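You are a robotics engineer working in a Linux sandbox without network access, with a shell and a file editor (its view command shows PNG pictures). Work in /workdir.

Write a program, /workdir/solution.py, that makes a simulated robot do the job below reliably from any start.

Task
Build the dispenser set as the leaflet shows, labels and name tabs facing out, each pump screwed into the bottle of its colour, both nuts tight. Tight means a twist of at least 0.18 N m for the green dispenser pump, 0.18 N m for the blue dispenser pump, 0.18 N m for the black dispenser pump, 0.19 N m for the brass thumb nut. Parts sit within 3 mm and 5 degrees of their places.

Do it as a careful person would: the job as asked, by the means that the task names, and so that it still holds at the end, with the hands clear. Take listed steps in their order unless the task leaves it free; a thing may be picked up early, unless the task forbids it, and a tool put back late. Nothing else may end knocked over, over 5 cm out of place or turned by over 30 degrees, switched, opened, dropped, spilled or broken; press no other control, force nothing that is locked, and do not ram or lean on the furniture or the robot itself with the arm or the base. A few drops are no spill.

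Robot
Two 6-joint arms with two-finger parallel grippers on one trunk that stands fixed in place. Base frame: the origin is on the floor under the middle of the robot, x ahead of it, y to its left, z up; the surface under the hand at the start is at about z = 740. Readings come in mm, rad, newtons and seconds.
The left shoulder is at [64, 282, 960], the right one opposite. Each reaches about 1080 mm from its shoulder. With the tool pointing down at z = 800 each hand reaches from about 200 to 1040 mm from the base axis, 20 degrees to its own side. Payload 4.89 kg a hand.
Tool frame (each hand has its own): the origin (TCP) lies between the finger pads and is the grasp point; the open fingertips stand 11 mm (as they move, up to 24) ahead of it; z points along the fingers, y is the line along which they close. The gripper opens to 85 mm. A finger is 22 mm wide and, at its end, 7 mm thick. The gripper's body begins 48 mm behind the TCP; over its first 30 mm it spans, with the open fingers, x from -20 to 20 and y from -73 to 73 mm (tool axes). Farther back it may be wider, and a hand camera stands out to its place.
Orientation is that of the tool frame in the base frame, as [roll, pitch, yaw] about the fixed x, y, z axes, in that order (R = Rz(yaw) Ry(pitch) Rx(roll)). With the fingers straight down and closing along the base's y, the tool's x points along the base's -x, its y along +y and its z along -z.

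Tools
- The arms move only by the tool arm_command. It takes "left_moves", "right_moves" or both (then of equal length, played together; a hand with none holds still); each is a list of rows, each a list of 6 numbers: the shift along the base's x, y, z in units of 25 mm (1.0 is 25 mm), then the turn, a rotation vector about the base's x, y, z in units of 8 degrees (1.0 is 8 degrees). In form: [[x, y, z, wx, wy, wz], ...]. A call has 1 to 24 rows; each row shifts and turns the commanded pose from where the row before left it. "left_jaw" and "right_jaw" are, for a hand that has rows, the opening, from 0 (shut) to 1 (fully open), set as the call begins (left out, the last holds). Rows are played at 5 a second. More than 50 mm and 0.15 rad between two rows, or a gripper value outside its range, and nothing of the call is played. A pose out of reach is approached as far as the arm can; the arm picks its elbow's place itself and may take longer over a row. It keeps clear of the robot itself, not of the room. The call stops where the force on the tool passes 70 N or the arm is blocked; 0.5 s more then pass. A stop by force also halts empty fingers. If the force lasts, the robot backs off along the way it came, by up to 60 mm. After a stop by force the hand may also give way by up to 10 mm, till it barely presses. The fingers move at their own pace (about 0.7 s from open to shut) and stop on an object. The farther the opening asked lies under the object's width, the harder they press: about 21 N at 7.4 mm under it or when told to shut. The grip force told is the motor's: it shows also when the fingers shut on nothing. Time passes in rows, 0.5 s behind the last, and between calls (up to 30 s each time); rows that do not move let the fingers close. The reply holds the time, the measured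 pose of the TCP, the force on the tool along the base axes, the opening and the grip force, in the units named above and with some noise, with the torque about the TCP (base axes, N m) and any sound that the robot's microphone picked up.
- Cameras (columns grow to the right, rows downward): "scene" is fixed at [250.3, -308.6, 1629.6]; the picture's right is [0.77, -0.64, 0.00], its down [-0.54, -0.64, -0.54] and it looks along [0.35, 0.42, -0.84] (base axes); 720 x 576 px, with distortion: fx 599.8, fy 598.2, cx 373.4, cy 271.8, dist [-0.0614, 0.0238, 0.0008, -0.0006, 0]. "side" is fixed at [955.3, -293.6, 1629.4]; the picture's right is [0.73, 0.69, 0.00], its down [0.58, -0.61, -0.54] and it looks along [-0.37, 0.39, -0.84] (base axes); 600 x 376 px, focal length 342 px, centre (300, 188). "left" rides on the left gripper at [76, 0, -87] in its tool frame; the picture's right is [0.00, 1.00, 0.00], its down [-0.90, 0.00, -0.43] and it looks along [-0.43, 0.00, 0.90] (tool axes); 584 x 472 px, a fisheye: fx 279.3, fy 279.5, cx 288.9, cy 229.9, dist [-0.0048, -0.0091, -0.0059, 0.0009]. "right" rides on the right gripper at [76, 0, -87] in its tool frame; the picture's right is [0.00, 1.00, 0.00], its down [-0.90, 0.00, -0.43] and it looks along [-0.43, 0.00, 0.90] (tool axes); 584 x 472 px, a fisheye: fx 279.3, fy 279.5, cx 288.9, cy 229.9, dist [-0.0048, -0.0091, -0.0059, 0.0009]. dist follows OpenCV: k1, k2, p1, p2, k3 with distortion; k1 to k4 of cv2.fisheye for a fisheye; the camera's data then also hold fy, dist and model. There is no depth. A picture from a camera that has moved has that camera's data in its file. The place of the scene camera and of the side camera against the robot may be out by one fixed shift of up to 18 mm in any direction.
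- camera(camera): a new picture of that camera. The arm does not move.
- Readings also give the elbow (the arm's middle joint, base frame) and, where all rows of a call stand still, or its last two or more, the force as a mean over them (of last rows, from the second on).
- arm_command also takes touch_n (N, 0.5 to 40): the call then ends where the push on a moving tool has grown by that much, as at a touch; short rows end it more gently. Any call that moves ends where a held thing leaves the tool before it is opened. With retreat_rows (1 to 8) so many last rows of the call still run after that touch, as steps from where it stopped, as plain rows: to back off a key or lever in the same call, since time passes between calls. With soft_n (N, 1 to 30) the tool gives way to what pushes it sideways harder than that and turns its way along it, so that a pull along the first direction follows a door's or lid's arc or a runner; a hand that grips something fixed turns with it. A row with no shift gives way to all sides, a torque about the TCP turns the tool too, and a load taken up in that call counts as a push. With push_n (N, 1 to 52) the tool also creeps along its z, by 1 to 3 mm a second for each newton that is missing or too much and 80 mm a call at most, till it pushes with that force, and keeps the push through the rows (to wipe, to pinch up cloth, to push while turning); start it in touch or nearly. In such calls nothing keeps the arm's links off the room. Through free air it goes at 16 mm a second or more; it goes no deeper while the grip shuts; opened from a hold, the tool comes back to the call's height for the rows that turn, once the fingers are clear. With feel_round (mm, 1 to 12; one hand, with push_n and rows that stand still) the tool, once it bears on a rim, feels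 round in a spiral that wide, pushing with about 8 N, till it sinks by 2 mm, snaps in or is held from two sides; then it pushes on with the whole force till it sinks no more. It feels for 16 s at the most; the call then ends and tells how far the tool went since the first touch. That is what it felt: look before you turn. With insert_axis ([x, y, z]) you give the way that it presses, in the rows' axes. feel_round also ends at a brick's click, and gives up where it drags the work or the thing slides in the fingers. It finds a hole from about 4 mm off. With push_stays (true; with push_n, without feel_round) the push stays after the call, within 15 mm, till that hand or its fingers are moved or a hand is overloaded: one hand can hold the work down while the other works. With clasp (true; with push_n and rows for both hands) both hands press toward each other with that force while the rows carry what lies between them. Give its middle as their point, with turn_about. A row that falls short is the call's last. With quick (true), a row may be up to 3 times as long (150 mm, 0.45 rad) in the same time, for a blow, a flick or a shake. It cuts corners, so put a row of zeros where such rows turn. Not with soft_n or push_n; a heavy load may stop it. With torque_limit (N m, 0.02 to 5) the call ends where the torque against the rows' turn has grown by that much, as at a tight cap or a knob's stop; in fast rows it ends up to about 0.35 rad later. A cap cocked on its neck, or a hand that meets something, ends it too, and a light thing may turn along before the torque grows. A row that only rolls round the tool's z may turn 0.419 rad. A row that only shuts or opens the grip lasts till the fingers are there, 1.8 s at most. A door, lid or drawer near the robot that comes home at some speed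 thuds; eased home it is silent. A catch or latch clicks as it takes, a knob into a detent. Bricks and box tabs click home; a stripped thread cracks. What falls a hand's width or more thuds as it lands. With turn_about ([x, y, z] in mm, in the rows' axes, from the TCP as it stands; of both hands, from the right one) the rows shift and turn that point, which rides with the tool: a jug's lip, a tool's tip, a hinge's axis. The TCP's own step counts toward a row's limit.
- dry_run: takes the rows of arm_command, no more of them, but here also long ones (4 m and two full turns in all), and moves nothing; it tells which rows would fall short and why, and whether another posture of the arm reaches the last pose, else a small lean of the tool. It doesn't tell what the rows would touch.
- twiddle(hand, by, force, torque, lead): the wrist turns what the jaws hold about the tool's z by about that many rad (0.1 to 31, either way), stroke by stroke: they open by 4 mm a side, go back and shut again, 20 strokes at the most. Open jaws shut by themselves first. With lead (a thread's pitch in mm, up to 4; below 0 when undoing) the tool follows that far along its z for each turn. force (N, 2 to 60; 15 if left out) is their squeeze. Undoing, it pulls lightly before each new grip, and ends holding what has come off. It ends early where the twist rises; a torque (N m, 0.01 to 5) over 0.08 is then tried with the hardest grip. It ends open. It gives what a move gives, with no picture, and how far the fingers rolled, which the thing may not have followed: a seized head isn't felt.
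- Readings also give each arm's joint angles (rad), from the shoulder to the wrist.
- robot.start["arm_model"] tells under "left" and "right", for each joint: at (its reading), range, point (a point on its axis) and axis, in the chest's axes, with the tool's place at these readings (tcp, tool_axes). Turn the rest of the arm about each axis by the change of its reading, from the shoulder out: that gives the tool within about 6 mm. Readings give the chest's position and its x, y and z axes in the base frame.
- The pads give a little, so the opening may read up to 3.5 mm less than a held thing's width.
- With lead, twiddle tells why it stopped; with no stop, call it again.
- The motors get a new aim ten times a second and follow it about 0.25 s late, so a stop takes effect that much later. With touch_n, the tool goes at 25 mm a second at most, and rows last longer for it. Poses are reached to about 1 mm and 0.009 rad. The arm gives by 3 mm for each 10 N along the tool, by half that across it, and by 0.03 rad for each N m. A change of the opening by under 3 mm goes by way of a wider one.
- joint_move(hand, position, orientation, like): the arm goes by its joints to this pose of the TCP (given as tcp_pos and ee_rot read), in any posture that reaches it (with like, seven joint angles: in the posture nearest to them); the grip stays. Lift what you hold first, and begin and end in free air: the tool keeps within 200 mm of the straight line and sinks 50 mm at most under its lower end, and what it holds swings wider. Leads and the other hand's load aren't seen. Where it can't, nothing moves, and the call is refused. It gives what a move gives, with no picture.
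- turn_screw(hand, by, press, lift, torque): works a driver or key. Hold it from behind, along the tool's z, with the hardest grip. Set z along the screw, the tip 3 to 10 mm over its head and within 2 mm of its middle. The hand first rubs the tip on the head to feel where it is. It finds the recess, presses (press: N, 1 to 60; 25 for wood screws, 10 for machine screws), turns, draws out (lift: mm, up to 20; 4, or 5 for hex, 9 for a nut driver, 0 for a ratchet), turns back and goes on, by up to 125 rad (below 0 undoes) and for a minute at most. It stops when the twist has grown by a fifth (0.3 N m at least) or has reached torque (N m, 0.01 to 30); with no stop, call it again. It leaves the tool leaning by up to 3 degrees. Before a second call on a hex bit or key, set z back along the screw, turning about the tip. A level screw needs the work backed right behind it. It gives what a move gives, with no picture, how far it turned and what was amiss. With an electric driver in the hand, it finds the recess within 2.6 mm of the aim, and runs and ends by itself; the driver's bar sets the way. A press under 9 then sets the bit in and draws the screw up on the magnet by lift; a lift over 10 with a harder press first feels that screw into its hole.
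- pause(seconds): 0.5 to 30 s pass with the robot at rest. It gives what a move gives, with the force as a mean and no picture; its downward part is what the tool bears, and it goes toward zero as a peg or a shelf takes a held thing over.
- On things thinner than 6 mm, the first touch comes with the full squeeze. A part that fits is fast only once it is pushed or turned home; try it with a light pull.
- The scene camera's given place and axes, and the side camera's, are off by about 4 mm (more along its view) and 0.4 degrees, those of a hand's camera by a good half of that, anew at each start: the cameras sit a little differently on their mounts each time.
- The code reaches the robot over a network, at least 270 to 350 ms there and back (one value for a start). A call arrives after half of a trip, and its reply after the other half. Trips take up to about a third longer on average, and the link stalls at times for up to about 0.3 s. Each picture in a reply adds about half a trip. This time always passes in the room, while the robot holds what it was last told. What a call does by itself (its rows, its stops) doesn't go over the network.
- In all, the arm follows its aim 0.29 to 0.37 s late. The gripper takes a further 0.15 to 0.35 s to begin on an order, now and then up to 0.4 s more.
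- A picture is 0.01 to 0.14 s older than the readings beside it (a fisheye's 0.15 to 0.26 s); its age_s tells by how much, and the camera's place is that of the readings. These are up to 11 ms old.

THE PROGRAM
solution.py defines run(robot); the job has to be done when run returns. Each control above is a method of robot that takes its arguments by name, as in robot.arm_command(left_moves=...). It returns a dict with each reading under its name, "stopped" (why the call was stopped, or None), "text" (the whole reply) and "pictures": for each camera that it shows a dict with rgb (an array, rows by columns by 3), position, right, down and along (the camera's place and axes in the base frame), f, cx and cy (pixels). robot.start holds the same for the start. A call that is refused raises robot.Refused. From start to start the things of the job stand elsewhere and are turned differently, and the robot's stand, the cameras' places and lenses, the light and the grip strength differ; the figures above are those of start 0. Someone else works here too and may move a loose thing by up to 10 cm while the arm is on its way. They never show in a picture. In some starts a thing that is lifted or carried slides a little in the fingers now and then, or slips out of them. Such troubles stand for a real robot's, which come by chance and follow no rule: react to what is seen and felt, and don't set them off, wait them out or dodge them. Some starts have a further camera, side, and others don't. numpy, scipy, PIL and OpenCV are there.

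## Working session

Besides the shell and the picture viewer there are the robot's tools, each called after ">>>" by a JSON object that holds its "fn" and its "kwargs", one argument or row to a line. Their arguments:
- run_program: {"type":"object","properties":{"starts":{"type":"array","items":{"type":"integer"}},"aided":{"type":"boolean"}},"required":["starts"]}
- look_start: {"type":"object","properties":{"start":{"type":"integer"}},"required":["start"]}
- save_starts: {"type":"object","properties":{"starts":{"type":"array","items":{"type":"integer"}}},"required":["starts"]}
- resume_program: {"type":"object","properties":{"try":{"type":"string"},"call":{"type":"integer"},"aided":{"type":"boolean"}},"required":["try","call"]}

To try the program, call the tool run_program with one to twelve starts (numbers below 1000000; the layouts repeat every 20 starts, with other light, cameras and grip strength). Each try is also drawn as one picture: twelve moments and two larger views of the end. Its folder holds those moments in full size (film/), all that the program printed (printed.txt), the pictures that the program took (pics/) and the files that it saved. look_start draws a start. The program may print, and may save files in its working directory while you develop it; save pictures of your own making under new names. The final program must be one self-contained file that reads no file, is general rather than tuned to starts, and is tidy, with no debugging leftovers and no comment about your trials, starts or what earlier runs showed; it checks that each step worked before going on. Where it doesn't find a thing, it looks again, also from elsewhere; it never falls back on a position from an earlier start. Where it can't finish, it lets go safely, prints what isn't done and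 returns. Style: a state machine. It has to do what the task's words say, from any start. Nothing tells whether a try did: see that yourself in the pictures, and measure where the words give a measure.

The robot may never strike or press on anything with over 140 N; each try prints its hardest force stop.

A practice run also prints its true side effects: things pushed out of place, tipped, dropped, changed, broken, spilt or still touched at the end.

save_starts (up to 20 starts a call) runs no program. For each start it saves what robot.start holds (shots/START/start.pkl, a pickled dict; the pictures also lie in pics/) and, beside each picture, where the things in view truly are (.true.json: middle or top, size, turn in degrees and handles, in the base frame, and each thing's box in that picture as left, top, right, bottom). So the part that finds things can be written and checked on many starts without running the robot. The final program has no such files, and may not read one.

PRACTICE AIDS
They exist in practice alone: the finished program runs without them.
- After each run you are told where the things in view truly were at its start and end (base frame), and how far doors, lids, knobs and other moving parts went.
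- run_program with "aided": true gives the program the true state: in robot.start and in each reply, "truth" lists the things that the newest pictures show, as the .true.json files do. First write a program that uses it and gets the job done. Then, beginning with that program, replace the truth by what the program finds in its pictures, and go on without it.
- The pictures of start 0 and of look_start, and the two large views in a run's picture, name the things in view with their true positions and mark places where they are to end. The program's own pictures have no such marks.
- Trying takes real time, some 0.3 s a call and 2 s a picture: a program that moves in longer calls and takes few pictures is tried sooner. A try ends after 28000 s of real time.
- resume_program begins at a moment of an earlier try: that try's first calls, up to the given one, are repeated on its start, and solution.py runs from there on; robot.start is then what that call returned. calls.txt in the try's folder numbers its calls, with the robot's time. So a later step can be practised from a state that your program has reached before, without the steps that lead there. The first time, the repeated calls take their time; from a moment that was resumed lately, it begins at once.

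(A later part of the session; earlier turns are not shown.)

```bash
cd /workdir && cat src/50_arm.py src/60_bench.py
```

```text
# --------------------------------------------------------------------------
# One arm with its gripper and camera
# --------------------------------------------------------------------------

ROLL_LIMIT = 170.0
MOST_LEAN = 63.0

Posture = namedtuple("Posture", "spare fold bearing roll joints")


class Setback(Exception):
    """A step did not go as it should."""


class Arm:
    def __init__(self, robot, side):
        self.robot, self.side = robot, side
        self.reply = robot.start
        self.offset = np.zeros(3)
        self.aim = self.pose
        self.mount = Mount()
        self.outward = 1 if side == "left" else -1
        self.parking = Pose([380, 600 * self.outward, 1080], pointing_down())
        model = robot.start["arm_model"][side]
        points, axes = np.array(model["point"]), np.array(model["axis"])
        self.shoulder = np.array(robot.start["chest position"]) + points[0]
        self.wrist_offset = (points[6] - points[0]) @ axes[1]
        self.wrist_link = abs((points[6] - points[5]) @ axes[5])
        self.hand_length = abs((model["tcp"] - points[5]) @ axes[6])
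        self.full_stretch = length(np.cross(np.diff(points[[1, 3, 4]], axis=0), axes[1])).sum()

    def reading(self, name):
        return np.array(self.reply[f"{self.side}_{name}"], float)

    @property
    def pose(self):
        axes = Rotation.from_euler("xyz", self.reading("ee_rot")).as_matrix()
        return Pose(self.reading("tcp_pos") + self.offset, axes)

    @property
    def opening(self):
        return float(self.reading("width"))

    @property
    def torque(self):
        """The twist against turning clockwise, in N m."""
        return float(self.reading("ft_torque")[2])

    def calibrate(self, views):
        """Find by how much the readings of the tool's place are off against the places of its camera."""
        own = [view for view in views if view.mount is self.mount]
        terms = np.vstack([np.c_[view.tool.R, X, Y] for view in own])
        *_, x, y = np.linalg.lstsq(terms, np.concatenate([view.stated.p - view.tool.p for view in own]), rcond=None)[0]
        self.offset += [x, y, 0]
        self.aim = self.aim.shifted([x, y, 0])

    def posture(self, pose):
        """For a tool pose: how much further the arm could stretch and fold, the heading of its plane,
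        how far the last joint is from the middle of its range, and the joints' places from the shoulder out."""
        pointing = pose.R[:, 2]
        wrist = pose.p - self.hand_length * pointing - self.shoulder
        bearing = heading(wrist) - np.degrees(np.arcsin(np.clip(self.wrist_offset / length(wrist[:2]), -1, 1)))
        across = turn(bearing * Z) @ Y
        link = unit(np.cross(pointing, across))
        bend = wrist - self.wrist_link * link
        forearm_end = bend - self.wrist_offset * across
        stretch = length(forearm_end)
        rise = np.sqrt(max(self.full_stretch ** 2 - stretch ** 2, 0)) / 2
        elbow = 0.53 * forearm_end + rise * np.cross(forearm_end / stretch, across)
        roll = heading([-pose.R[:, 0] @ link, -pose.R[:, 1] @ link])
        aside = self.wrist_offset * across
        joints = self.shoulder + np.array([aside, elbow + aside, elbow, forearm_end, bend, wrist])
        fold = min(stretch - 165, forearm_end @ np.cross(across, Z) - 85)
        return Posture(self.full_stretch - stretch, fold, bearing, roll, joints)

    def strain(self, pose):
        """How awkward a pose is for the arm; endless if it is out of reach."""
        lean = 180 - pose.tilt
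        if lean > MOST_LEAN:
            return np.inf
        spare, fold, _, roll, _ = self.posture(pose)
        if min(spare, fold) < 14 or abs(roll) > ROLL_LIMIT - 5:
            return np.inf
        return 0.2 * max(60 - min(spare, fold), 0) + 0.02 * abs(roll) + 0.01 * lean ** 2

    def reaches(self, pose):
        return self.strain(pose) < np.inf

    def within_reach(self, pose):
        """The pose, drawn in or pushed out as far as the arm needs it."""
        for _ in range(4):
            spare, fold, bearing, _, _ = self.posture(pose)
            if min(spare, fold) >= 6:
                break
            pose = pose.shifted((min(spare - 6, 0) - min(fold - 6, 0)) * turn(bearing * Z) @ X)
        return pose

    def limbs(self, pose):
        """Balls that cover the arm down to the wrist."""
        joints = self.posture(pose).joints
        return balls(np.vstack([np.linspace(*link) for link in zip(joints, joints[1:], (8, 3, 8, 4, 3))]), 72)

    def split(self, pose):
        """The tool's yaw, counted within the wrist's range, and its lean as a rotation vector."""
        _, _, z, w = Rotation.from_matrix(pose.R @ pointing_down()).as_quat()
        posture = self.posture(pose)
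        near = posture.bearing + posture.roll
        yaw = near + wrap(2 * np.degrees(np.arctan2(z, w)) - near)
        return yaw, turn_of(turn(-yaw * Z) @ pose.R @ pointing_down())

    def line(self, start, end, speed):
        """The poses of the rows from one pose to another; fast lines ease in and out."""
        (yaw_a, lean_a), (yaw_b, lean_b) = self.split(start), self.split(end)
        angle = np.hypot(yaw_b - yaw_a, length(lean_b - lean_a))
        count = int(np.ceil(max(length(end.p - start.p) / (speed / 5), angle / 7.5, 1)))
        steps = np.r_[0.35, 0.7, np.ones(count - 2), 0.7, 0.35] if count > 2 and speed > 50 else np.ones(count)
        shares = np.cumsum(steps) / steps.sum()
        axes = [turn((yaw_a + share * (yaw_b - yaw_a)) * Z) @ turn(lean_a + share * (lean_b - lean_a)) @ pointing_down()
                for share in shares]
        return [self.within_reach(Pose(start.p + share * (end.p - start.p), R)) for share, R in zip(shares, axes)]

    def play(self, poses, opening=None, **options):
        """Move through these poses, one to a row. Gives the reason of a stop, or None."""
        if opening is not None:
            options[f"{self.side}_jaw"] = float(np.clip(opening / FULL_OPENING, 0, 1))
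        for first in range(0, len(poses), 24):
            track = [self.aim] + poses[first:first + 24]
            rows = [np.r_[(b.p - a.p) / 25, turn_of(b.R @ a.R.T) / 8].round(6).tolist()
                    for a, b in zip(track, track[1:])]
            self.reply = self.robot.arm_command(**{f"{self.side}_moves": rows}, **options)
            yields = "push_n" in options
            stop = self.reply["stopped"]
            if not stop and not yields and length(self.pose.p - track[-1].p) > 8:
                stop = "short of its aim"
            self.aim = self.pose if stop or yields else track[-1]
            if stop:
                return stop
        return None

    def move(self, *targets, speed=220, opening=None):
        """Move through free air."""
        track = [self.aim, *targets]
        legs = [(a, b) for a, b in zip(track, track[1:]) if length(a.step_to(b)) > 0.01] or [track[:2]]
        stop = self.play([pose for a, b in legs for pose in self.line(a, b, speed)], opening)
        if stop:
            raise Setback(f"the {self.side} arm was {stop}")

    def settle(self, target, points=((0, 0, 0),), across=0.4, up=1.6):
        """Correct the aim till these points of the tool frame are that near to their places.

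        The arm ignores tiny moves, so each correction rides on a small hop.
        """
        for attempt in range(6):
            miss = target.at(points) - self.pose.at(points)
            if length(miss / [across, across, up]).max() < 1 + 0.15 * attempt:
                break
            gain = 0.8 if attempt == 0 else 0.5
            aim = self.aim.shifted(gain * miss.mean(0))
            if len(points) > 1:
                aim = aim.turned(0.5 * turn_of(target.R @ self.pose.R.T) * Z, aim.at(points).mean(0))
            self.play([aim.shifted(3 * Z), aim, aim])

    def feel(self, shift, force, speed=15):
        """Move by a shift, or till something pushes back. Tells whether it did."""
        return self.play(self.line(self.aim, self.aim.shifted(shift), speed), touch_n=force) is not None

    def twist(self, angle, step=23.5, pitch=0.0, rest=0, **options):
        """Turn clockwise about the vertical, following a thread. Gives the reason of a stop, or None."""
        angles = np.linspace(0, angle, int(abs(angle) / step) + 2)[1:]
        poses = [self.aim.turned(-part * Z).shifted(-pitch * part / 360 * Z) for part in angles]
        return self.play(poses + rest * poses[-1:], **options)

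    def grip(self, opening):
        """Set the fingers and wait till they stand."""
        self.play([self.aim] * 3, opening)
        return self.opening

    def look(self):
        self.reply = self.robot.pause(seconds=0.5)
        self.aim = self.aim.nudged(0.5 * self.aim.step_to(self.pose))
        picture = self.robot.camera(camera=self.side)["pictures"][self.side]
        return View(picture, self.mount, self.pose, self.opening)


# --------------------------------------------------------------------------
# The bench: what stands where, and how a hand gets past it
# --------------------------------------------------------------------------

Transfer = namedtuple("Transfer", "arm grasp source target cost")

LETTING_GO = 6
ARMS_APART = 40

# In the base's frame: the table, the base, its posts, the wall, and the neighbours' things on both sides.
TABLE = Solid(2000, 2000, (-100, 0))
PLINTH = (Solid((-92, -65), 146, (0, BASE_TOP)), Solid((-65, -29), 146, (0, 26)), Solid((-29, 32), 146, (0, BASE_TOP)),
          Solid((-65, -29), (-146, -111), (0, BASE_TOP)), Solid((-65, -29), (111, 146), (0, BASE_TOP)))
FIXTURES = (TABLE, *PLINTH,
            *(Solid(radius, radius, (0, top), radius, level(0, y, 0))
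              for y in (-POST_Y, POST_Y) for radius, top in ((6, 114), (3, 130))),
            Solid((300, 500), 2000, 2000),
            Solid((-150, 300), (480, 2000), (0, 110)), Solid((-250, 300), (-2000, -490), (0, 40)))
WORK_AREA = ((-350, 170), (-500, 460))


class Bench:
    def __init__(self, base, arms):
        self.base, self.arms = base, arms
        self.table = base.p[2]
        self.parts = leaflet_parts(base)
        self.fixtures = [solid.moved(base) for solid in FIXTURES]
        self.strays = []

    def move_base(self, base):
        """The base has slid, and with it the goals and all that sits in them. Gives that motion."""
        motion, self.base = base @ self.base.inv(), base
        self.fixtures = [solid.moved(base) for solid in FIXTURES]
        for part in self.parts:
            part.goal = motion @ part.goal
            if part.seated:
                part.pose = motion @ part.pose
        return motion

    def partner(self, part, kind):
        return next(other for other in self.parts if isinstance(other, kind) and other.colour == part.colour)

    def leaflets(self):
        """The row of leaning leaflets behind the base, with a gap wherever a part has stood in it."""
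        places = [self.base.inv().at(part.stored_at.p) for part in self.parts if part.stored_at]
        cuts = [-900] + [y + side for y in sorted(y for x, y, _ in places if x > 85) for side in (-85, 85)] + [900]
        frame = self.base @ Pose([82, 0, 0], turn(30 * Y))
        return [Solid((-4, 150), span, (0, 320), 0, frame) for span in zip(cuts[::2], cuts[1::2]) if span[0] < span[1]]

    def solids(self, *without, in_its_turn=False):
        """All that is in the way but for some parts, now or when the turn of the first of them has come."""
        solids = self.fixtures + self.leaflets() + self.strays
        built = self.parts[:self.parts.index(without[0])] if in_its_turn else ()
        for part in self.parts:
            pose = part.goal if part in built and not part.seated else part.pose
            if part.stored_at:
                solids += [solid.moved(part.stored_at) for solid in part.stand]
            if pose and part not in without:
                solids += [solid.moved(pose) for solid in part.solids]
        return solids

    def room(self, arm, tool, hand, solids, enough):
        """How far an arm, with these balls for its hand, keeps off the solids and the other arm."""
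        other = self.arms[arm is self.arms[0]]
        limbs, hand = arm.limbs(tool), np.c_[tool.at(hand[:, :3]), hand[:, 3]]
        own = np.vstack([limbs, balls(hand[::20, :3], 20)])
        foreign = np.vstack([other.limbs(other.parking), balls([other.parking.at(-80 * Z)], 125)])
        apart = (length(own[:, None, :3] - foreign[:, :3]) - own[:, 3:] - foreign[:, 3]).min()
        return min(apart - ARMS_APART, clearance(hand, solids, enough), clearance(limbs[11:], solids, enough))

    def can_descend(self, arm, tool, opening, rise, solids):
        """Whether the hand can come down to a pose from that far above it."""
        poses = (backed_off(tool, z) for z in np.linspace(0, rise, int(rise / 15) + 2))
        return (arm.reaches(tool) and arm.reaches(backed_off(tool, rise))
                and all(self.room(arm, pose, hand_balls(opening), solids, 1.0) >= 0 for pose in poses))

    def route(self, arm, target, hand, solids, lowest):
        """Poses to move through: up, across at the least height that is clear, and down."""
        start = arm.aim
        first = max(start.p[2], target.p[2], self.table + lowest)
        for wanted in (14.0, 7.0, 2.0):
            for height, back in itertools.product(np.arange(first, max(first, self.table + 380) + 1, 20), (0, 70)):
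                up, over = start.at_height(height), target.at_height(height)
                track = [up, up.shifted(-back * X), over.shifted(-back * X), over] if back else [up, over]
                poses = (pose for a, b in zip(track, track[1:]) for pose in arm.line(a, b, 75))
                if all(self.room(arm, pose, hand, solids, wanted)
                       >= min(wanted, *(0.3 * length(pose.step_to(end)) for end in (up, over))) for pose in poses):
                    return track + [target]
        raise Setback(f"the {arm.side} hand has no clear way")

    def lookout(self, arm, point, distance, bearing, slant):
        """A free pose from which a point is seen about as asked, and how much had to be conceded."""
        solids = self.solids()
        ways = itertools.product((1, 0.75, 0.5), (0, 12), (0, 40, 80))
        for conceded, (share, flatter, further) in enumerate(ways):
            tool = viewpoint(point, distance + further, share * bearing, slant + flatter)
            if arm.reaches(tool) and self.room(arm, tool, hand_balls(85), solids, 15) >= 15:
                return tool, conceded
        return None, 30

    @staticmethod
    def spun(arm, part, pose, grasp):
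        """A pose in all the spins in which the arm reaches that grasp, after their strain; the easiest first."""
        poses = [pose @ level(0, 0, 0, spin) for spin in part.spins]
        ways = [(arm.strain(pose @ grasp.pose), pose) for pose in poses]
        return sorted((way for way in ways if way[0] < np.inf), key=lambda way: way[0])

    def takes(self, part, pose, grasps, solids):
        """The ways to take a part from a pose, as transfers that have no target yet."""
        around = solids + [solid.moved(pose) for solid in part.solids]
        for grasp, arm in itertools.product(grasps, self.arms):
            for strain, source in self.spun(arm, part, pose, grasp):
                if self.can_descend(arm, source @ grasp.pose, grasp.opening, part.lift + 40, around):
                    yield Transfer(arm, grasp, source, None, grasp.cost + strain)
                    break

    def can_put(self, arm, part, tool, width, solids):
        return self.can_descend(arm, tool.shifted(2.5 * Z), width + LETTING_GO, max(part.lift + 7, 55), solids)

    def transfer(self, part, takes, target, solids):
        """The easiest way to bring a part to a target with one of these takes, or None."""
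        ways = [take._replace(target=end, cost=take.cost + strain)
                for take in takes for strain, end in self.spun(take.arm, part, target, take.grasp)]
        return next((way for way in sorted(ways, key=lambda way: way.cost)
                     if self.can_put(way.arm, part, way.target @ way.grasp.pose, way.grasp.width, solids)), None)

    def delivery(self, part, pose):
        """The way to take an upright part, in its turn, straight to the set, or None."""
        solids = self.solids(part, in_its_turn=True)
        takes = self.takes(part, pose, part.grasps, solids) if pose.tilt < 3 else ()
        return self.transfer(part, takes, part.set_on, solids)

    def spare_spots(self, part, quarters):
        """Poses in which a part can be set down for a while, tipped over by so many quarter turns."""
        if part.stored_at and not quarters and isinstance(part, (Bar, Pump)):
            step = 20 if isinstance(part, Pump) else 180
            yield from (part.stored_at.turned(yaw * Z) for yaw in sorted(range(-180, 180, step), key=abs))
        if isinstance(part, Pump) and not quarters:
            return
        solids = self.solids(part)[1:]
        yaws = (-90, -135, -45, 180, 0, 135, 45, 90)[:8 if quarters == 1 else max(8 // len(part.spins), 1)]
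        tips = (90, -90) if quarters == 1 and len(part.spins) == 1 else [90 * quarters]
        for point, yaw, tip in itertools.product(disc(-200 * X, 350, 60 if quarters else 30), yaws, tips):
            spot = level(*point, yaw) @ Pose(R=turn(tip * X)) @ Pose(-part.skin.mean(0) * Z)
            spot = self.base @ spot.shifted(-part.bottom(spot) * Z)
            points = spot.at(part.skin[::3])
            on_the_table = -270 < point[0] < 0 and self.base.inv().at(points)[:, 0].min() > -300
            if on_the_table and clearance(balls(points, 0), solids, 25) >= 25:
                yield spot

    def detour(self, part, pose, most=None):
        """The way to take a part to a spare spot from which it gets on: to the set, or by at most
        so many quarter turns to its feet. None if there is none."""
        solids = self.solids(part)
        most = int((pose.tilt + 70) // 90) if most is None else most
        for grasps in (part.grasps, part.rescues):
            takes = list(self.takes(part, pose, grasps, solids))
            for quarters in range(most + 1) if takes else ():
                for spot in itertools.islice(self.spare_spots(part, quarters), 96 if quarters else 40):
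                    transfer = self.transfer(part, takes, spot, solids)
                    if transfer and (self.detour(part, spot, quarters - 1) if quarters else self.delivery(part, spot)):
                        return transfer
        return None

    def would_be_hemmed_in(self, part):
        """Whether a part has to be moved aside before the parts ahead of it go in."""
        return bool(part.pose and not part.seated
                    and not any(self.takes(part, part.pose, part.grasps, self.solids(part, in_its_turn=True)))
                    and self.detour(part, part.pose))

    def hindrance(self, part):
        """A loose part that keeps the hands from this one and can be moved aside, or None."""
        for other in self.parts:
            if other is not part and other.pose and not other.seated and length(other.pose.p - part.pose.p) < 200:
                solids = self.solids(part, other)
                if any(self.takes(part, part.pose, part.grasps + part.rescues, solids)):
                    if self.detour(other, other.pose):
                        return other
        return None
```

```bash
cd /workdir && cat src/70_finding.py
```

```text
# --------------------------------------------------------------------------
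# Finding the parts in pictures
# --------------------------------------------------------------------------

def sight_base(views, near, radius):
    """The best fit of the base within a radius of a point. Its row of pockets also fits one pocket off."""
    guesses = search(base_edges(16), disc(near, radius, 6), range(-8, 9, 4), views, 3.6)
    fits = [Fit(base_edges(8), guess @ Pose(pockets * POCKET_PITCH * Y), views, [10, 10, 0, 0, 0, 5])
            for guess in guesses for pockets in range(-2, 3)]
    return max(fits, key=lambda fit: fit.quality * fit.expected, default=None)


def fit_level(part, guess, views, reaches=(6, 4, 2.5, 2), rise=0):
    """A part fitted without tilting it: it may have slid and turned, and be off in height by about the rise."""
    return Fit(part.edges_at(guess), guess, views, [4, 4, rise, 0, 0, 10], reaches)


def fit_free(part, guess, views, play=1.0):
    """A part fitted in all directions; play scales how far it may be from the guess."""
    spread = play * np.array([3, 3, 3, 3, 3, 0 if isinstance(part, Nut) else 8])
    return Fit(part.edges_at(guess), guess, views, spread, (8, 5, 3, 2, 2), frame=guess)


def unclaimed(bench, part, cores):
    """Those of the places for a part's core where no other part is."""
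    for other in bench.parts:
        for solid in other.solids if other.pose and other is not part else ():
            cores = cores[solid.moved(other.pose).distance(cores) > (11 if other.colour == part.colour else 0)]
    return cores


def standing(bench, part, views, ground):
    """Fits of a part that stands upright, as it does where it is stored, over any of these points of the table."""
    fits = []
    for height in part.heights:
        cores = unclaimed(bench, part, part.likely(ground + height * Z + part.core, views))
        edges = part.edges_at(level(0, 0, bench.table + height))[::int(part.grain) // 2 + 1]
        for guess in search(edges, cores - part.core, part.yaws, views, 0.6 * part.grain, 4):
            near = [view for view in views if view.shows(guess.at(part.core), 0.7 * part.grain)]
            turns = np.array([0, -0.5, 0.5]) * (part.yaws[1] - part.yaws[0]) if len(part.yaws) > 1 else [0]
            if len(near) > 1:
                tries = [fit_level(part, guess.turned(angle * Z), near) for angle in turns]
                fits.append(max(tries, key=lambda fit: fit.quality))
    return fits


def tumbled(bench, part, views, ground):
    """Fits of a part that lies any way up and on anything, over any of these points of the table."""
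    random, origin = np.random.default_rng(0), Pose(-part.core)
    cores = (ground[:, None] + np.outer(np.arange(3, 180, part.grain), Z)).reshape(-1, 3)
    cores = unclaimed(bench, part, part.likely(cores, views))
    for solid in bench.fixtures + bench.leaflets():
        cores = cores[solid.distance(cores) > 0]
    if not len(cores):
        return []
    resting = np.c_[np.tile([0, 90], 2500), random.uniform(0, 360, 5000)]
    axes = np.vstack([Rotation.from_euler("xz", resting, degrees=True).as_matrix(),
                      Rotation.from_quat(random.normal(size=(7000, 4))).as_matrix()])
    edges = part.edges[::int(part.grain) // 2 + 1].moved(origin)
    poses = [fit_free(part, guess @ origin, views, 2).pose
             for guess in climb(edges, random.choice(cores, len(axes)), axes, views, 0.7 * part.grain, 6)]
    return [squared(bench, part, pose, views) for pose in poses if len(unclaimed(bench, part, pose.at([part.core])))]


def squared(bench, part, pose, views):
    """A fit with the part standing straight or lying flat, on the table if that is near; unless it clearly leans."""
    free = fit_free(part, part.right_way_round(pose, views, part.pose or Pose()), views)
    pose = free.pose.turned(wrap(free.pose.tilt, 90) * unit(np.cross(free.pose.R[:, 2], Z)), free.pose.at(part.core))
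    pose = fit_level(part, pose, views, rise=3).pose
    gap = part.bottom(pose) - bench.table
    fit = fit_level(part, pose.shifted(-gap * Z) if abs(gap) < 2.5 else pose, views)
    return fit if fit.quality > free.quality - 0.1 else free


def convincing(fits):
    """Those of the fits that are worth a closer look, the best first."""
    return sorted((fit for fit in fits if fit.best_quality > 0.45), key=lambda fit: -fit.best_quality)


def measure(bench, part, views):
    """The pose of a part from close views of where it is thought to be, or None if they don't show it."""
    ground = disc(np.r_[part.pose.at(part.core)[:2], bench.table], 50, part.grain)
    odd = tumbled(bench, part, views, ground) + [squared(bench, part, part.pose, views)]
    usual = standing(bench, part, views, ground)
    fit = max(usual + odd, key=lambda fit: (fit.quality + fit.best_quality) / 2 + 0.1 * (fit in usual))
    if fit.best_quality < 0.6 or fit.doubt[:2].max() > 1.5:
        return None
    return part.right_way_round(fit.pose, views, part.pose)


def hold_in(view, part, hold):
    """How a part sits in the fingers: as it was taken, unless the view shows that it slid. None if it isn't seen."""
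    pose = view.tool @ hold
    fit = Fit(part.edges, pose, [view], [3, 1, 3, 1, 4, 1], (12, 8, 5, 3, 2, 2), frame=view.tool @ Pose(15 * Z))
    if fit.quality < 0.5:
        return None
    before, now = (way.at(fit.matches[0].point) for way in (pose, fit.pose))
    slides = length(view.project(now) - view.project(before)) * length(before - view.pose.p) / view.focal[0]
    return view.tool.inv() @ fit.pose if np.percentile(slides, 35) > 2.2 else hold
```

```bash
cd /workdir && cat src/80_job.py
```

```text
# --------------------------------------------------------------------------
# The job, as a state machine
# --------------------------------------------------------------------------

TIGHT_NM = 0.19
BOTTLE_PLAY = 26.0
OVER_ALL_PARTS = 195.0
MOST_SETBACKS = 8

# In the base's frame: (point, distance, bearing, slant) of the looks over the bench, and
# (x, y, z, yaw, lean) of the hand for the close looks at the base, which also calibrate the cameras.
SURVEY_LOOKS = {"left": (((-90, 300, 70), 300, 0, 42), ((-250, 240, 70), 300, -135, 40),
                         ((-190, 290, 70), 300, 75, 42), ((-10, 310, 70), 300, 85, 42)),
                "right": (((-80, -370, 0), 340, 20, 15), ((-210, -260, 0), 330, 0, 15),
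                          ((-190, 0, 0), 310, 0, 15), ((-60, -280, 60), 280, -70, 25))}
BASE_LOOKS = ((-30, 60, 230, 35, 10), (-30, 0, 170, 0, 25), (-45, 0, 80, 75, 0), (-45, 0, 80, 0, 0),
              (-45, 0, 80, -75, 0))
SEARCH_SPOTS = ((-200, 0), (-200, 280), (-200, -280), (0, 290), (0, -290), (-30, 0))


class State(enum.Enum):
    SURVEY = enum.auto()
    CHOOSE = enum.auto()
    FIND = enum.auto()
    PICK = enum.auto()
    PLACE = enum.auto()
    CHECK = enum.auto()
    SCREW = enum.auto()
    STRAIGHTEN = enum.auto()
    REVIEW = enum.auto()
    RECOVER = enum.auto()
    END = enum.auto()


class Job:
    """Each state is a method of its name, which gives the next state. A setback leads to RECOVER."""

    def __init__(self, robot):
        self.robot = robot
        self.arms = (Arm(robot, "left"), Arm(robot, "right"))
        self.arm = self.arms[1]
        self.bench = None
        self.part = None
        self.transfer = None
        self.hold = None
        self.reviewed = False
        self.setbacks = Counter()

    def run(self):
        state = State.SURVEY
        while state is not State.END:
            try:
                state = self.step(state)
            except (Setback, self.robot.Refused) as trouble:
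                print(f"{state.name}: {trouble}".split(";")[0])
                self.setbacks[self.part] += 1
                state = State.RECOVER if self.setbacks[self.part] <= MOST_SETBACKS else State.END
        self.finish()

    def step(self, state):
        return getattr(self, state.name.lower())()

    # ---- moving and looking ----

    def use(self, arm):
        """One arm works at a time, while the other waits out of the way."""
        if arm is not self.arm:
            self.travel(self.arm.parking)
            self.arm = arm

    def travel(self, target, opening=None):
        """An empty hand goes over all parts, in case one has been moved; a load is carried low."""
        arm, load = self.arm, self.part if self.hold else None
        hand = [hand_balls(round(width)) for width in (arm.opening, opening) if width is not None]
        if load:
            hand.append(balls(self.hold.at(load.skin), 0))
        lowest = OVER_ALL_PARTS if not load and length((target.p - arm.aim.p)[:2]) > 60 else 0
        route = self.bench.route(arm, target, np.vstack(hand), self.bench.solids(load), lowest)
        if opening is not None and route[0].p[2] > arm.aim.p[2] + 5:
            arm.move(route.pop(0))
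        arm.move(*route, speed=150 if load else 220, opening=opening)

    def look_round(self, point, distance, slant, spread):
        """Views of a point from the robot's side, and from that far round it to the left and right."""
        plans = {arm: [self.bench.lookout(arm, point, distance, side * spread, slant) for side in (-1, 0, 1)]
                 for arm in self.arms}
        self.use(min(self.arms, key=lambda arm: sum(conceded for _, conceded in plans[arm]) - 8 * (arm is self.arm)))
        views = []
        for tool, _ in plans[self.arm]:
            if tool:
                self.travel(tool, FULL_OPENING)
                views.append(self.arm.look())
        return views

    def follow_base(self, views):
        """The base stands loose, so see whether it has slid. Gives its motion."""
        bench = self.bench
        fit = Fit(base_edges(5), bench.base, views, [3, 3, 0, 0, 0, 1.5], (8, 5, 3, 2, 2))
        if fit.quality < 0.3:
            fit = sight_base(views, bench.base.p, 110)
        ends = np.outer((-POST_Y, POST_Y), Y)
        if fit and fit.quality > 0.4 and fit.expected > 60:
            if length(fit.pose.at(ends) - bench.base.at(ends)).max() > (0.6 if len(views) > 1 else 2):
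                return bench.move_base(fit.pose)
        return Pose()

    def holding(self, width):
        return self.arm.opening > 1 and -3.6 < self.arm.opening - width < 2

    def let_go(self):
        arm = self.arm
        self.part.pose, self.hold = arm.pose @ self.hold, None
        arm.grip(arm.opening + LETTING_GO)
        self.rise()

    def rise(self):
        """Lift the open hand clear of the part."""
        arm = self.arm
        arm.move(arm.aim.at_height(max(self.over(arm.aim).p[2], arm.aim.p[2] + 10)), speed=80)

    def over(self, tool):
        """The pose above a grasp in which the fingers are clear of the part."""
        return tool.shifted((self.part.top(self.part.pose) + 22 - tool.at(fingertip(0) * Z)[2]) * Z)

    def reach_down(self, tool):
        """Bring the open fingers down round the part, by feel."""
        arm = self.arm
        if arm.feel(tool.p - arm.aim.at_height(arm.pose.p[2]).p, 4, speed=25) and arm.pose.p[2] > tool.p[2] + 3:
            raise Setback(f"the fingers met something over the {self.part.name}")
        arm.settle(tool, across=0.6, up=1.2)

    def close_on(self, width):
        self.arm.grip(0)
        if not self.holding(width):
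            raise Setback(f"the fingers did not close on the {self.part.name}")

    # ---- SURVEY: find the base, calibrate both hands on it, and find the parts ----

    def survey(self):
        base = self.find_base()
        self.arms[0].move(self.arms[0].parking)
        self.bench, self.arm = Bench(base, self.arms), self.arms[1]
        views, base_views = [], []
        for arm in reversed(self.arms):
            self.use(arm)
            for point, *way in SURVEY_LOOKS[arm.side]:
                self.travel(base @ viewpoint(np.array(point, float), *way), FULL_OPENING)
                views.append(arm.look())
            for x, y, z, yaw, lean in BASE_LOOKS:
                self.travel(base @ Pose([x, y * arm.outward, z], pointing_down(yaw * arm.outward, lean)), 0)
                base_views.append(arm.look())
            arm.calibrate(views + base_views)
        fit = Fit(base_edges(5), base, base_views + views, [10, 10, 10, 0, 0, 5], (8, 6, 4, 3, 2, 2),
                  mounts=[arm.mount for arm in self.arms])
        if fit.quality < 0.75:
            raise Setback("the base could not be measured")
        self.bench = Bench(fit.pose, self.arms)
        self.take_stock(views)
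        return State.CHOOSE

    def find_base(self):
        """The base, as seen from where the hands are or else from further to the middle."""
        views = []
        for x in (None, 560, 740):
            for arm in self.arms:
                if x:
                    arm.move(arm.aim.at_height(1080), Pose([x, 210 * arm.outward, 1080], pointing_down()))
                views.append(arm.look())
            fit = sight_base(views, [720, 0, 740], 260)
            if fit and fit.best_quality > 0.45:
                return fit.pose
        raise Setback("the base is nowhere to be seen")

    def take_stock(self, views):
        for part in self.bench.parts:
            fits = sightings(self.bench, part, views)
            alike = [fit.pose for fit in fits if fit.best_quality > 0.65] if isinstance(part, Nut) else []
            if alike:
                self.note(part, min(alike, key=lambda pose: length(pose.p - part.goal.p)))
            elif fits:
                self.note(part, fits[0].pose)
            part.measured = bool(fits) and fits[0].best_quality > 0.65 and not isinstance(part, Bottle)

    def note(self, part, pose):
        """Keep where a part has been seen. Its stand is with it if it rests as it does there."""
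        part.pose, part.last_seen = pose, pose.p
        if pose.tilt < 3 and abs(pose.p[2] - self.bench.table - part.rests[0].pose.p[2]) < 3:
            part.stored_at = pose

    # ---- CHOOSE: the next part in the leaflet's order, unless another needs seeing to first ----

    def choose(self):
        waiting = [part for part in self.bench.parts if not part.finished]
        if not waiting:
            return State.END if self.reviewed else State.REVIEW
        missing = [part for part in waiting if not part.pose]
        ahead = waiting[1:3] if not missing and not waiting[0].seated else []
        self.part = (missing or [part for part in ahead if self.bench.would_be_hemmed_in(part)] or waiting)[0]
        return State.CHECK if self.part.seated else State.PICK if self.part.measured else State.FIND

    # ---- FIND: look closely at each place where the part seems to be ----

    def find(self):
        part = self.part
        for guess in self.guesses():
            part.pose = guess
            views = self.look_round(guess.at(part.core[0]), 200, 40 if isinstance(part, (Bottle, Tab)) else 25, 90)
            part.pose = measure(part, guess, views) if len(views) > 1 else None
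            if part.pose:
                self.note(part, part.pose)
                part.measured, part.seated = True, self.sits(part, part.pose)
                return State.CHOOSE
        self.setbacks[part] += MOST_SETBACKS // 2
        raise Setback(f"the {part.name} is nowhere to be seen")

    def guesses(self):
        """Where the part is thought to be, then what is seen near its last place, then further off."""
        part, bench = self.part, self.bench
        if part.pose:
            yield part.pose
        spots = [bench.base.at([x, y, 40]) for x, y in SEARCH_SPOTS]
        if part.last_seen is not None:
            last = np.r_[part.last_seen[:2], bench.table + 40]
            spots = [last] + sorted(spots, key=lambda spot: length(spot - last))
        for spot in spots:
            views = self.look_round(spot, 280, 35 if isinstance(part, Bottle) else 22, 70)
            if len(views) > 1:
                yield from [fit.pose for fit in sightings(bench, part, views)[:2]]

    # ---- PICK: look again from just above the part, take it and lift it out ----

    def pick(self):
        part, bench = self.part, self.bench
        its_turn = all(other.finished for other in bench.parts[:bench.parts.index(part)])
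        self.transfer = (its_turn and bench.delivery(part, part.pose)) or bench.detour(part)
        if not self.transfer:
            raise Setback(f"no hand can take the {part.name}")
        arm, grasp, part.pose, _ = self.transfer
        self.use(arm)
        in_the_set = length(part.pose.p - part.set_on.p) < 15
        if in_the_set:
            self.travel(self.over(part.pose @ grasp.pose), grasp.opening)
        else:
            part.pose = self.last_look(grasp)
        tool = part.pose @ grasp.pose
        arm.move(self.over(tool).shifted(-12 * Z), speed=60)
        self.reach_down(tool)
        self.close_on(grasp.width)
        self.hold = grasp.pose.inv().shifted(arm.pose.step_to(tool)[:3] * [1, 0, 1])
        arm.move(arm.aim.shifted((part.entry + 5 if in_the_set else part.draw) * Z), speed=60)
        return State.PLACE

    def last_look(self, grasp):
        """Go over the part and give its pose as seen from there."""
        part, arm = self.part, self.arm
        over = self.over(part.pose @ grasp.pose)
        if isinstance(part, Bottle):
            aslant = over.R[2, 0] < 0.05
            self.travel(over if aslant else self.over(Pose(part.pose.p, pointing_down(over.yaw + 180))), grasp.opening)
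            fit = Fit(part.edges, part.pose, [arm.look()], [3, 3, 0, 0, 0, 0])
            seen = part.pose if fit.quality > 0.3 and length(fit.pose.p - part.pose.p) < 3 else None
            if seen and not aslant:
                self.travel(over)
        else:
            self.travel(over, grasp.opening)
            seen = measure(part, part.pose, [arm.look()])
        if not seen or length(part.pose.step_to(seen) / [6, 6, 6, 20, 20, 20]) > 1:
            raise Setback(f"the {part.name} is not where it was")
        return seen

    # ---- PLACE: carry the part to its target, feel it in and let go ----

    def place(self):
        part, arm, target = self.part, self.arm, self.transfer.target
        for_good = length(target.p - part.set_on.p) < 1
        entry = part.entry if for_good else part.draw
        self.travel(target.shifted(max(entry + 5, 50) * Z) @ self.hold.inv())
        view = arm.look()
        self.hold = hold_in(view, part, self.hold)
        if for_good:
            target = self.follow_base([view]) @ target
            self.transfer = self.transfer._replace(target=target)
        if for_good and isinstance(part, Pump):
            target = Pose(np.r_[self.bench.partner(part, Bottle).pose.at(84 * Z)[:2], target.p[2]], target.R)
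        if for_good and isinstance(part, Trough):
            self.lay_in(target @ self.hold.inv())
        else:
            self.insert(target @ self.hold.inv(), entry)
        self.let_go()
        part.pose, part.seated, part.measured, part.turned = target, for_good, False, 0.0
        return State.CHECK if for_good else State.FIND

    def insert(self, seat, entry):
        """Lower the hand to its seat. Where the part catches on a rim, lift it and try just beside."""
        part, arm = self.part, self.arm
        arm.move(seat.shifted(entry * Z), speed=60)
        if entry > 60 and arm.feel((14 - entry) * Z, 3, speed=25) and arm.pose.p[2] > seat.p[2] + 20:
            raise Setback(f"the tube of the {part.name} does not go in")
        untried = disc(np.zeros(3), 2.6, 0.6)
        for attempt in range(12):
            spot = seat.shifted(untried[0]).at_height(arm.aim.p[2] + 4 * (attempt > 0))
            if attempt:
                arm.move(arm.aim.at_height(spot.p[2]), spot, speed=40)
            arm.settle(spot, self.hold.at(part.guides))
            arm.feel((seat.p[2] - 5 - arm.aim.p[2]) * Z, 6)
            caught = (arm.pose.p - seat.p) * [1, 1, 0]
            if attempt % 4 == 0 and arm.pose.p[2] > seat.p[2] + part.sunk and not isinstance(part, (Pump, Trough)):
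                arm.play([arm.aim] * 3, push_n=8, feel_round=3, insert_axis=[0, 0, -1])
            if not self.holding(self.transfer.grasp.width):
                raise Setback(f"the {part.name} has slipped out")
            if arm.pose.p[2] < seat.p[2] + part.sunk:
                return
            untried = untried[1:][length(untried[1:] - caught) > 1.0]
            if not len(untried):
                break
        raise Setback(f"the {part.name} does not go in")

    def lay_in(self, seat):
        """The trough is held by one end. That end goes in first; drawn to its wall and wagged, the other follows."""
        arm, inward = self.arm, unit(((seat @ self.hold).p - seat.p) * [1, 1, 0])
        self.insert(seat.shifted(1.5 * inward), self.part.entry)
        arm.play([arm.aim.shifted(-back * inward).turned(angle * Z)
                  for back, angle in np.repeat([(3, 0), (2, 1.2), (2, -1.2), (2, 0)], 3, axis=0)])

    # ---- CHECK: see that the part sits in its place ----

    def check(self):
        part = self.part
        seen = self.seen_in_set(part, [self.arm.look()]) if part.thread and not part.tight else None
        if not self.sits(part, seen):
            seen = self.seen_in_set(part, self.look_at_set(part))
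        if not self.sits(part, seen):
            later = self.bench.parts[self.bench.parts.index(part) + 1:]
            if not part.turned and (isinstance(part, (Trough, Tab)) or not any(other.seated for other in later)):
                part.lose(part.goal.p)
                part.pose = seen
            raise Setback(f"the {part.name} does not sit in its place")
        if isinstance(part, Bottle):
            part.pose = seen
        if part.thread and not part.tight:
            return State.SCREW
        if isinstance(part, Pump):
            return State.STRAIGHTEN
        if isinstance(part, Bar):
            self.measure_bottles()
        part.finished = True
        return State.CHOOSE

    def look_at_set(self, part):
        if isinstance(part, Bottle):
            views = self.look_round(part.goal.at([0, 0, 70]), 200, 55, 30)
        else:
            views = self.look_round(part.goal.at(part.core[0]), 200, 35, 45)
        if views:
            self.follow_base(views)
        return views

    def seen_in_set(self, part, views):
        """The pose in which the views show a part that has been put in, or None."""
        if not views:
            return None
        fit = fit_free(part, part.pose, views, 0.25)
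        if fit.best_quality < 0.4:
            return None
        return part.right_way_round(fit.pose, views) if isinstance(part, Bottle) else fit.pose

    def sits(self, part, pose):
        """Whether that is the part's place for now. A bottle's last few degrees are left to STRAIGHTEN."""
        if not pose:
            return False
        place = part.goal if part.tight else part.set_on.shifted(-part.pitch * part.turned / 360 * Z)
        askew = 0 if part.thread else abs(wrap(pose.yaw - place.yaw, 360 / len(part.spins)))
        raised = abs(pose.at(part.guides)[:, 2] - place.p[2]).max()
        return max(length(pose.p - place.p), raised) < 3 and pose.tilt < 5 and askew < (30 if isinstance(part, Bottle) else 5)

    def measure_bottles(self):
        """The bar may have nudged the bottles, and the pumps have to hit their necks."""
        bottles = [part for part in self.bench.parts if isinstance(part, Bottle)]
        views = self.look_at_set(bottles[1])
        for bottle in bottles:
            seen = self.seen_in_set(bottle, views)
            if self.sits(bottle, seen):
                bottle.pose = seen

    # ---- SCREW: turn a nut or a pump down, stroke by stroke, till it is tight ----

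    def screw(self):
        part = self.part
        arm, grasp = self.go_over_thread(), part.turning
        while part.turned < part.thread + 720:
            self.take_thread()
            first = arm.posture(arm.pose).roll
            part.tight = self.stroke()
            angle = first - arm.posture(arm.pose).roll
            part.turned += angle
            height = max(part.pose.p[2] - part.pitch * angle / 360, part.goal.p[2])
            if part.tight and isinstance(part, Pump):
                arm.twist(-BOTTLE_PLAY, step=5, rest=2)
                angle -= BOTTLE_PLAY
            part.pose = part.pose.turned(-angle * Z).at_height(height)
            arm.grip(grasp.opening)
            if part.tight or isinstance(part, Pump):
                self.rise()
            if part.tight:
                return State.CHECK
        part.turned = 0.0
        raise Setback(f"the {part.name} does not get tight")

    def go_over_thread(self):
        part = self.part
        over = self.over(part.pose @ part.turning.pose)
        self.use(max(self.arms, key=lambda arm: min(arm.posture(over).spare, 30) + (arm is self.arm)))
        self.travel(self.over(self.wound_back()), part.turning.opening)
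        return self.arm

    def wound_back(self):
        """The grasp on a threaded part that leaves the wrist the most room to turn it clockwise."""
        part, arm = self.part, self.arm
        tools = [part.pose.turned(yaw * Z) @ part.turning.pose for yaw in part.turning_yaws]
        limit = ROLL_LIMIT - (2 if part.turned < part.thread - 60 else BOTTLE_PLAY + 5)
        return max((tool for tool in tools if arm.posture(tool).roll < limit), key=lambda tool: arm.posture(tool).roll)

    def take_thread(self):
        arm, tool, width = self.arm, self.wound_back(), self.part.turning.width
        arm.twist(arm.posture(arm.aim).roll - arm.posture(tool).roll)
        if arm.pose.p[2] > tool.p[2] + 5:
            self.reach_down(tool)
        else:
            arm.settle(tool, across=1.3, up=1.0)
        self.close_on(width)

    def stroke(self):
        """Turn the held part as far as the wrist goes, slowly near its seat. Tells whether it got tight."""
        part, arm = self.part, self.arm

        def left():
            return arm.posture(arm.aim).roll + ROLL_LIMIT

        if part.turned == 0:
            arm.play([arm.aim.shifted(-1.2 * Z)])
        end = arm.posture(arm.aim).roll - (part.thread - 70 - part.turned)
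        for _ in range(40):
            if left() < 4 or arm.torque > 0.1:
                break
            free = min(arm.posture(arm.aim).roll - end, left())
            if free > 5:
                stop = arm.twist(free, pitch=part.pitch, rest=2, torque_limit=0.15)
            else:
                stop = arm.twist(min(left(), 60), step=3, pitch=part.pitch, rest=2, torque_limit=0.1)
            if stop and left() > 7:
                arm.twist(4, step=2.1, rest=2)
        return self.tighten(left())

    def tighten(self, room):
        """Turn on in small steps till the twist, as a mean of three readings, is well over what is asked.

        Where the fingers slip before that, a smaller margin will do.
        """
        twists, most = [], 0.0
        for _ in range(int(min(room, 80) / 2)):
            self.arm.twist(2, rest=2)
            twists.append(self.arm.torque)
            most = max(most, sum(twists[-3:]) / 3)
            if most > TIGHT_NM + 0.09:
                return True
        return most > TIGHT_NM + 0.05

    # ---- STRAIGHTEN: a bottle turns along with its pump, so turn its label back to the front ----

    def straighten(self):
        pump = self.part
        bottle = self.bench.partner(pump, Bottle)
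        for _ in range(4):
            seen = self.seen_in_set(bottle, self.look_at_set(bottle))
            if not seen:
                break
            bottle.pose = seen
            askew = wrap(seen.yaw - bottle.goal.yaw)
            if abs(askew) < 2.5:
                pump.finished = True
                return State.CHOOSE
            angle = np.clip(askew, -BOTTLE_PLAY, BOTTLE_PLAY)
            arm = self.go_over_thread()
            self.take_thread()
            arm.twist(angle, step=3, rest=2)
            pump.pose = pump.pose.turned(-angle * Z)
            arm.grip(pump.turning.opening)
            self.rise()
        raise Setback(f"the label of the {bottle.name} does not face out")

    # ---- REVIEW: look the whole set over, and check again what seems amiss ----

    def review(self):
        views = self.look_round(self.bench.base.at([-30, 0, 70]), 250, 45, 35)
        self.reviewed = True
        for part in self.bench.parts:
            seen = self.seen_in_set(part, views)
            if not self.sits(part, seen):
                part.finished = False
            elif isinstance(part, Bottle) and abs(wrap(seen.yaw - part.goal.yaw)) > 3.5:
                self.bench.partner(part, Pump).finished = False
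        return State.CHOOSE

    # ---- RECOVER: back off, and try again with a fresh look ----

    def recover(self):
        arm, part = self.arm, self.part
        if not part:
            arm.move(arm.aim.at_height(arm.parking.p[2]), arm.parking)
            return State.SURVEY
        if self.hold and arm.grip(0) and self.holding(self.transfer.grasp.width):
            clear = (self.transfer.target @ self.hold.inv()).p[2] + part.entry + 5
            arm.move(arm.aim.at_height(max(clear, arm.aim.p[2] + 5)), speed=40)
            if self.setbacks[part] % 2 == 0:
                self.aim_at_spare_spot()
            return State.PLACE
        if self.hold:
            part.lose((arm.pose @ self.hold).p)
            self.hold = None
        part.measured = False
        arm.grip(arm.opening + LETTING_GO)
        arm.move(arm.aim.at_height(max(arm.aim.p[2], self.bench.table + OVER_ALL_PARTS)), speed=80)
        return State.CHOOSE

    def aim_at_spare_spot(self):
        """Have the held part set down, so that it can be taken anew."""
        part, solids = self.part, self.bench.solids(self.part)
        opening = self.transfer.grasp.width + LETTING_GO
        for spot in itertools.islice(self.bench.spare_spots(part), 100):
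            for way in (spot @ level(0, 0, 0, spin) for spin in part.spins):
                if self.bench.can_descend(self.arm, way.shifted(2.5 * Z) @ self.hold.inv(), opening, 60, solids):
                    self.transfer = self.transfer._replace(target=way)
                    return

    # ---- the end: empty hands, out of the way, and a word on what is left ----

    def finish(self):
        for deed in (self.put_load_down, self.withdraw) if self.bench else ():
            try:
                deed()
            except (Setback, self.robot.Refused) as trouble:
                print(f"END: {trouble}")
        left = [part.name for part in self.bench.parts if not part.finished] if self.bench else ["everything"]
        print(f"Not done: {', '.join(left)}." if left else "The dispenser set is built.")

    def put_load_down(self):
        if self.hold:
            self.aim_at_spare_spot()
            self.travel(self.transfer.target.shifted((self.part.draw + 10) * Z) @ self.hold.inv())

    def withdraw(self):
        arm = self.arm
        if self.hold:
            arm.feel((self.bench.table - arm.aim.p[2]) * Z, 4, speed=25)
            self.let_go()
        arm.grip(arm.opening + LETTING_GO)
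        self.travel(arm.parking)


def run(robot):
    Job(robot).run()
```

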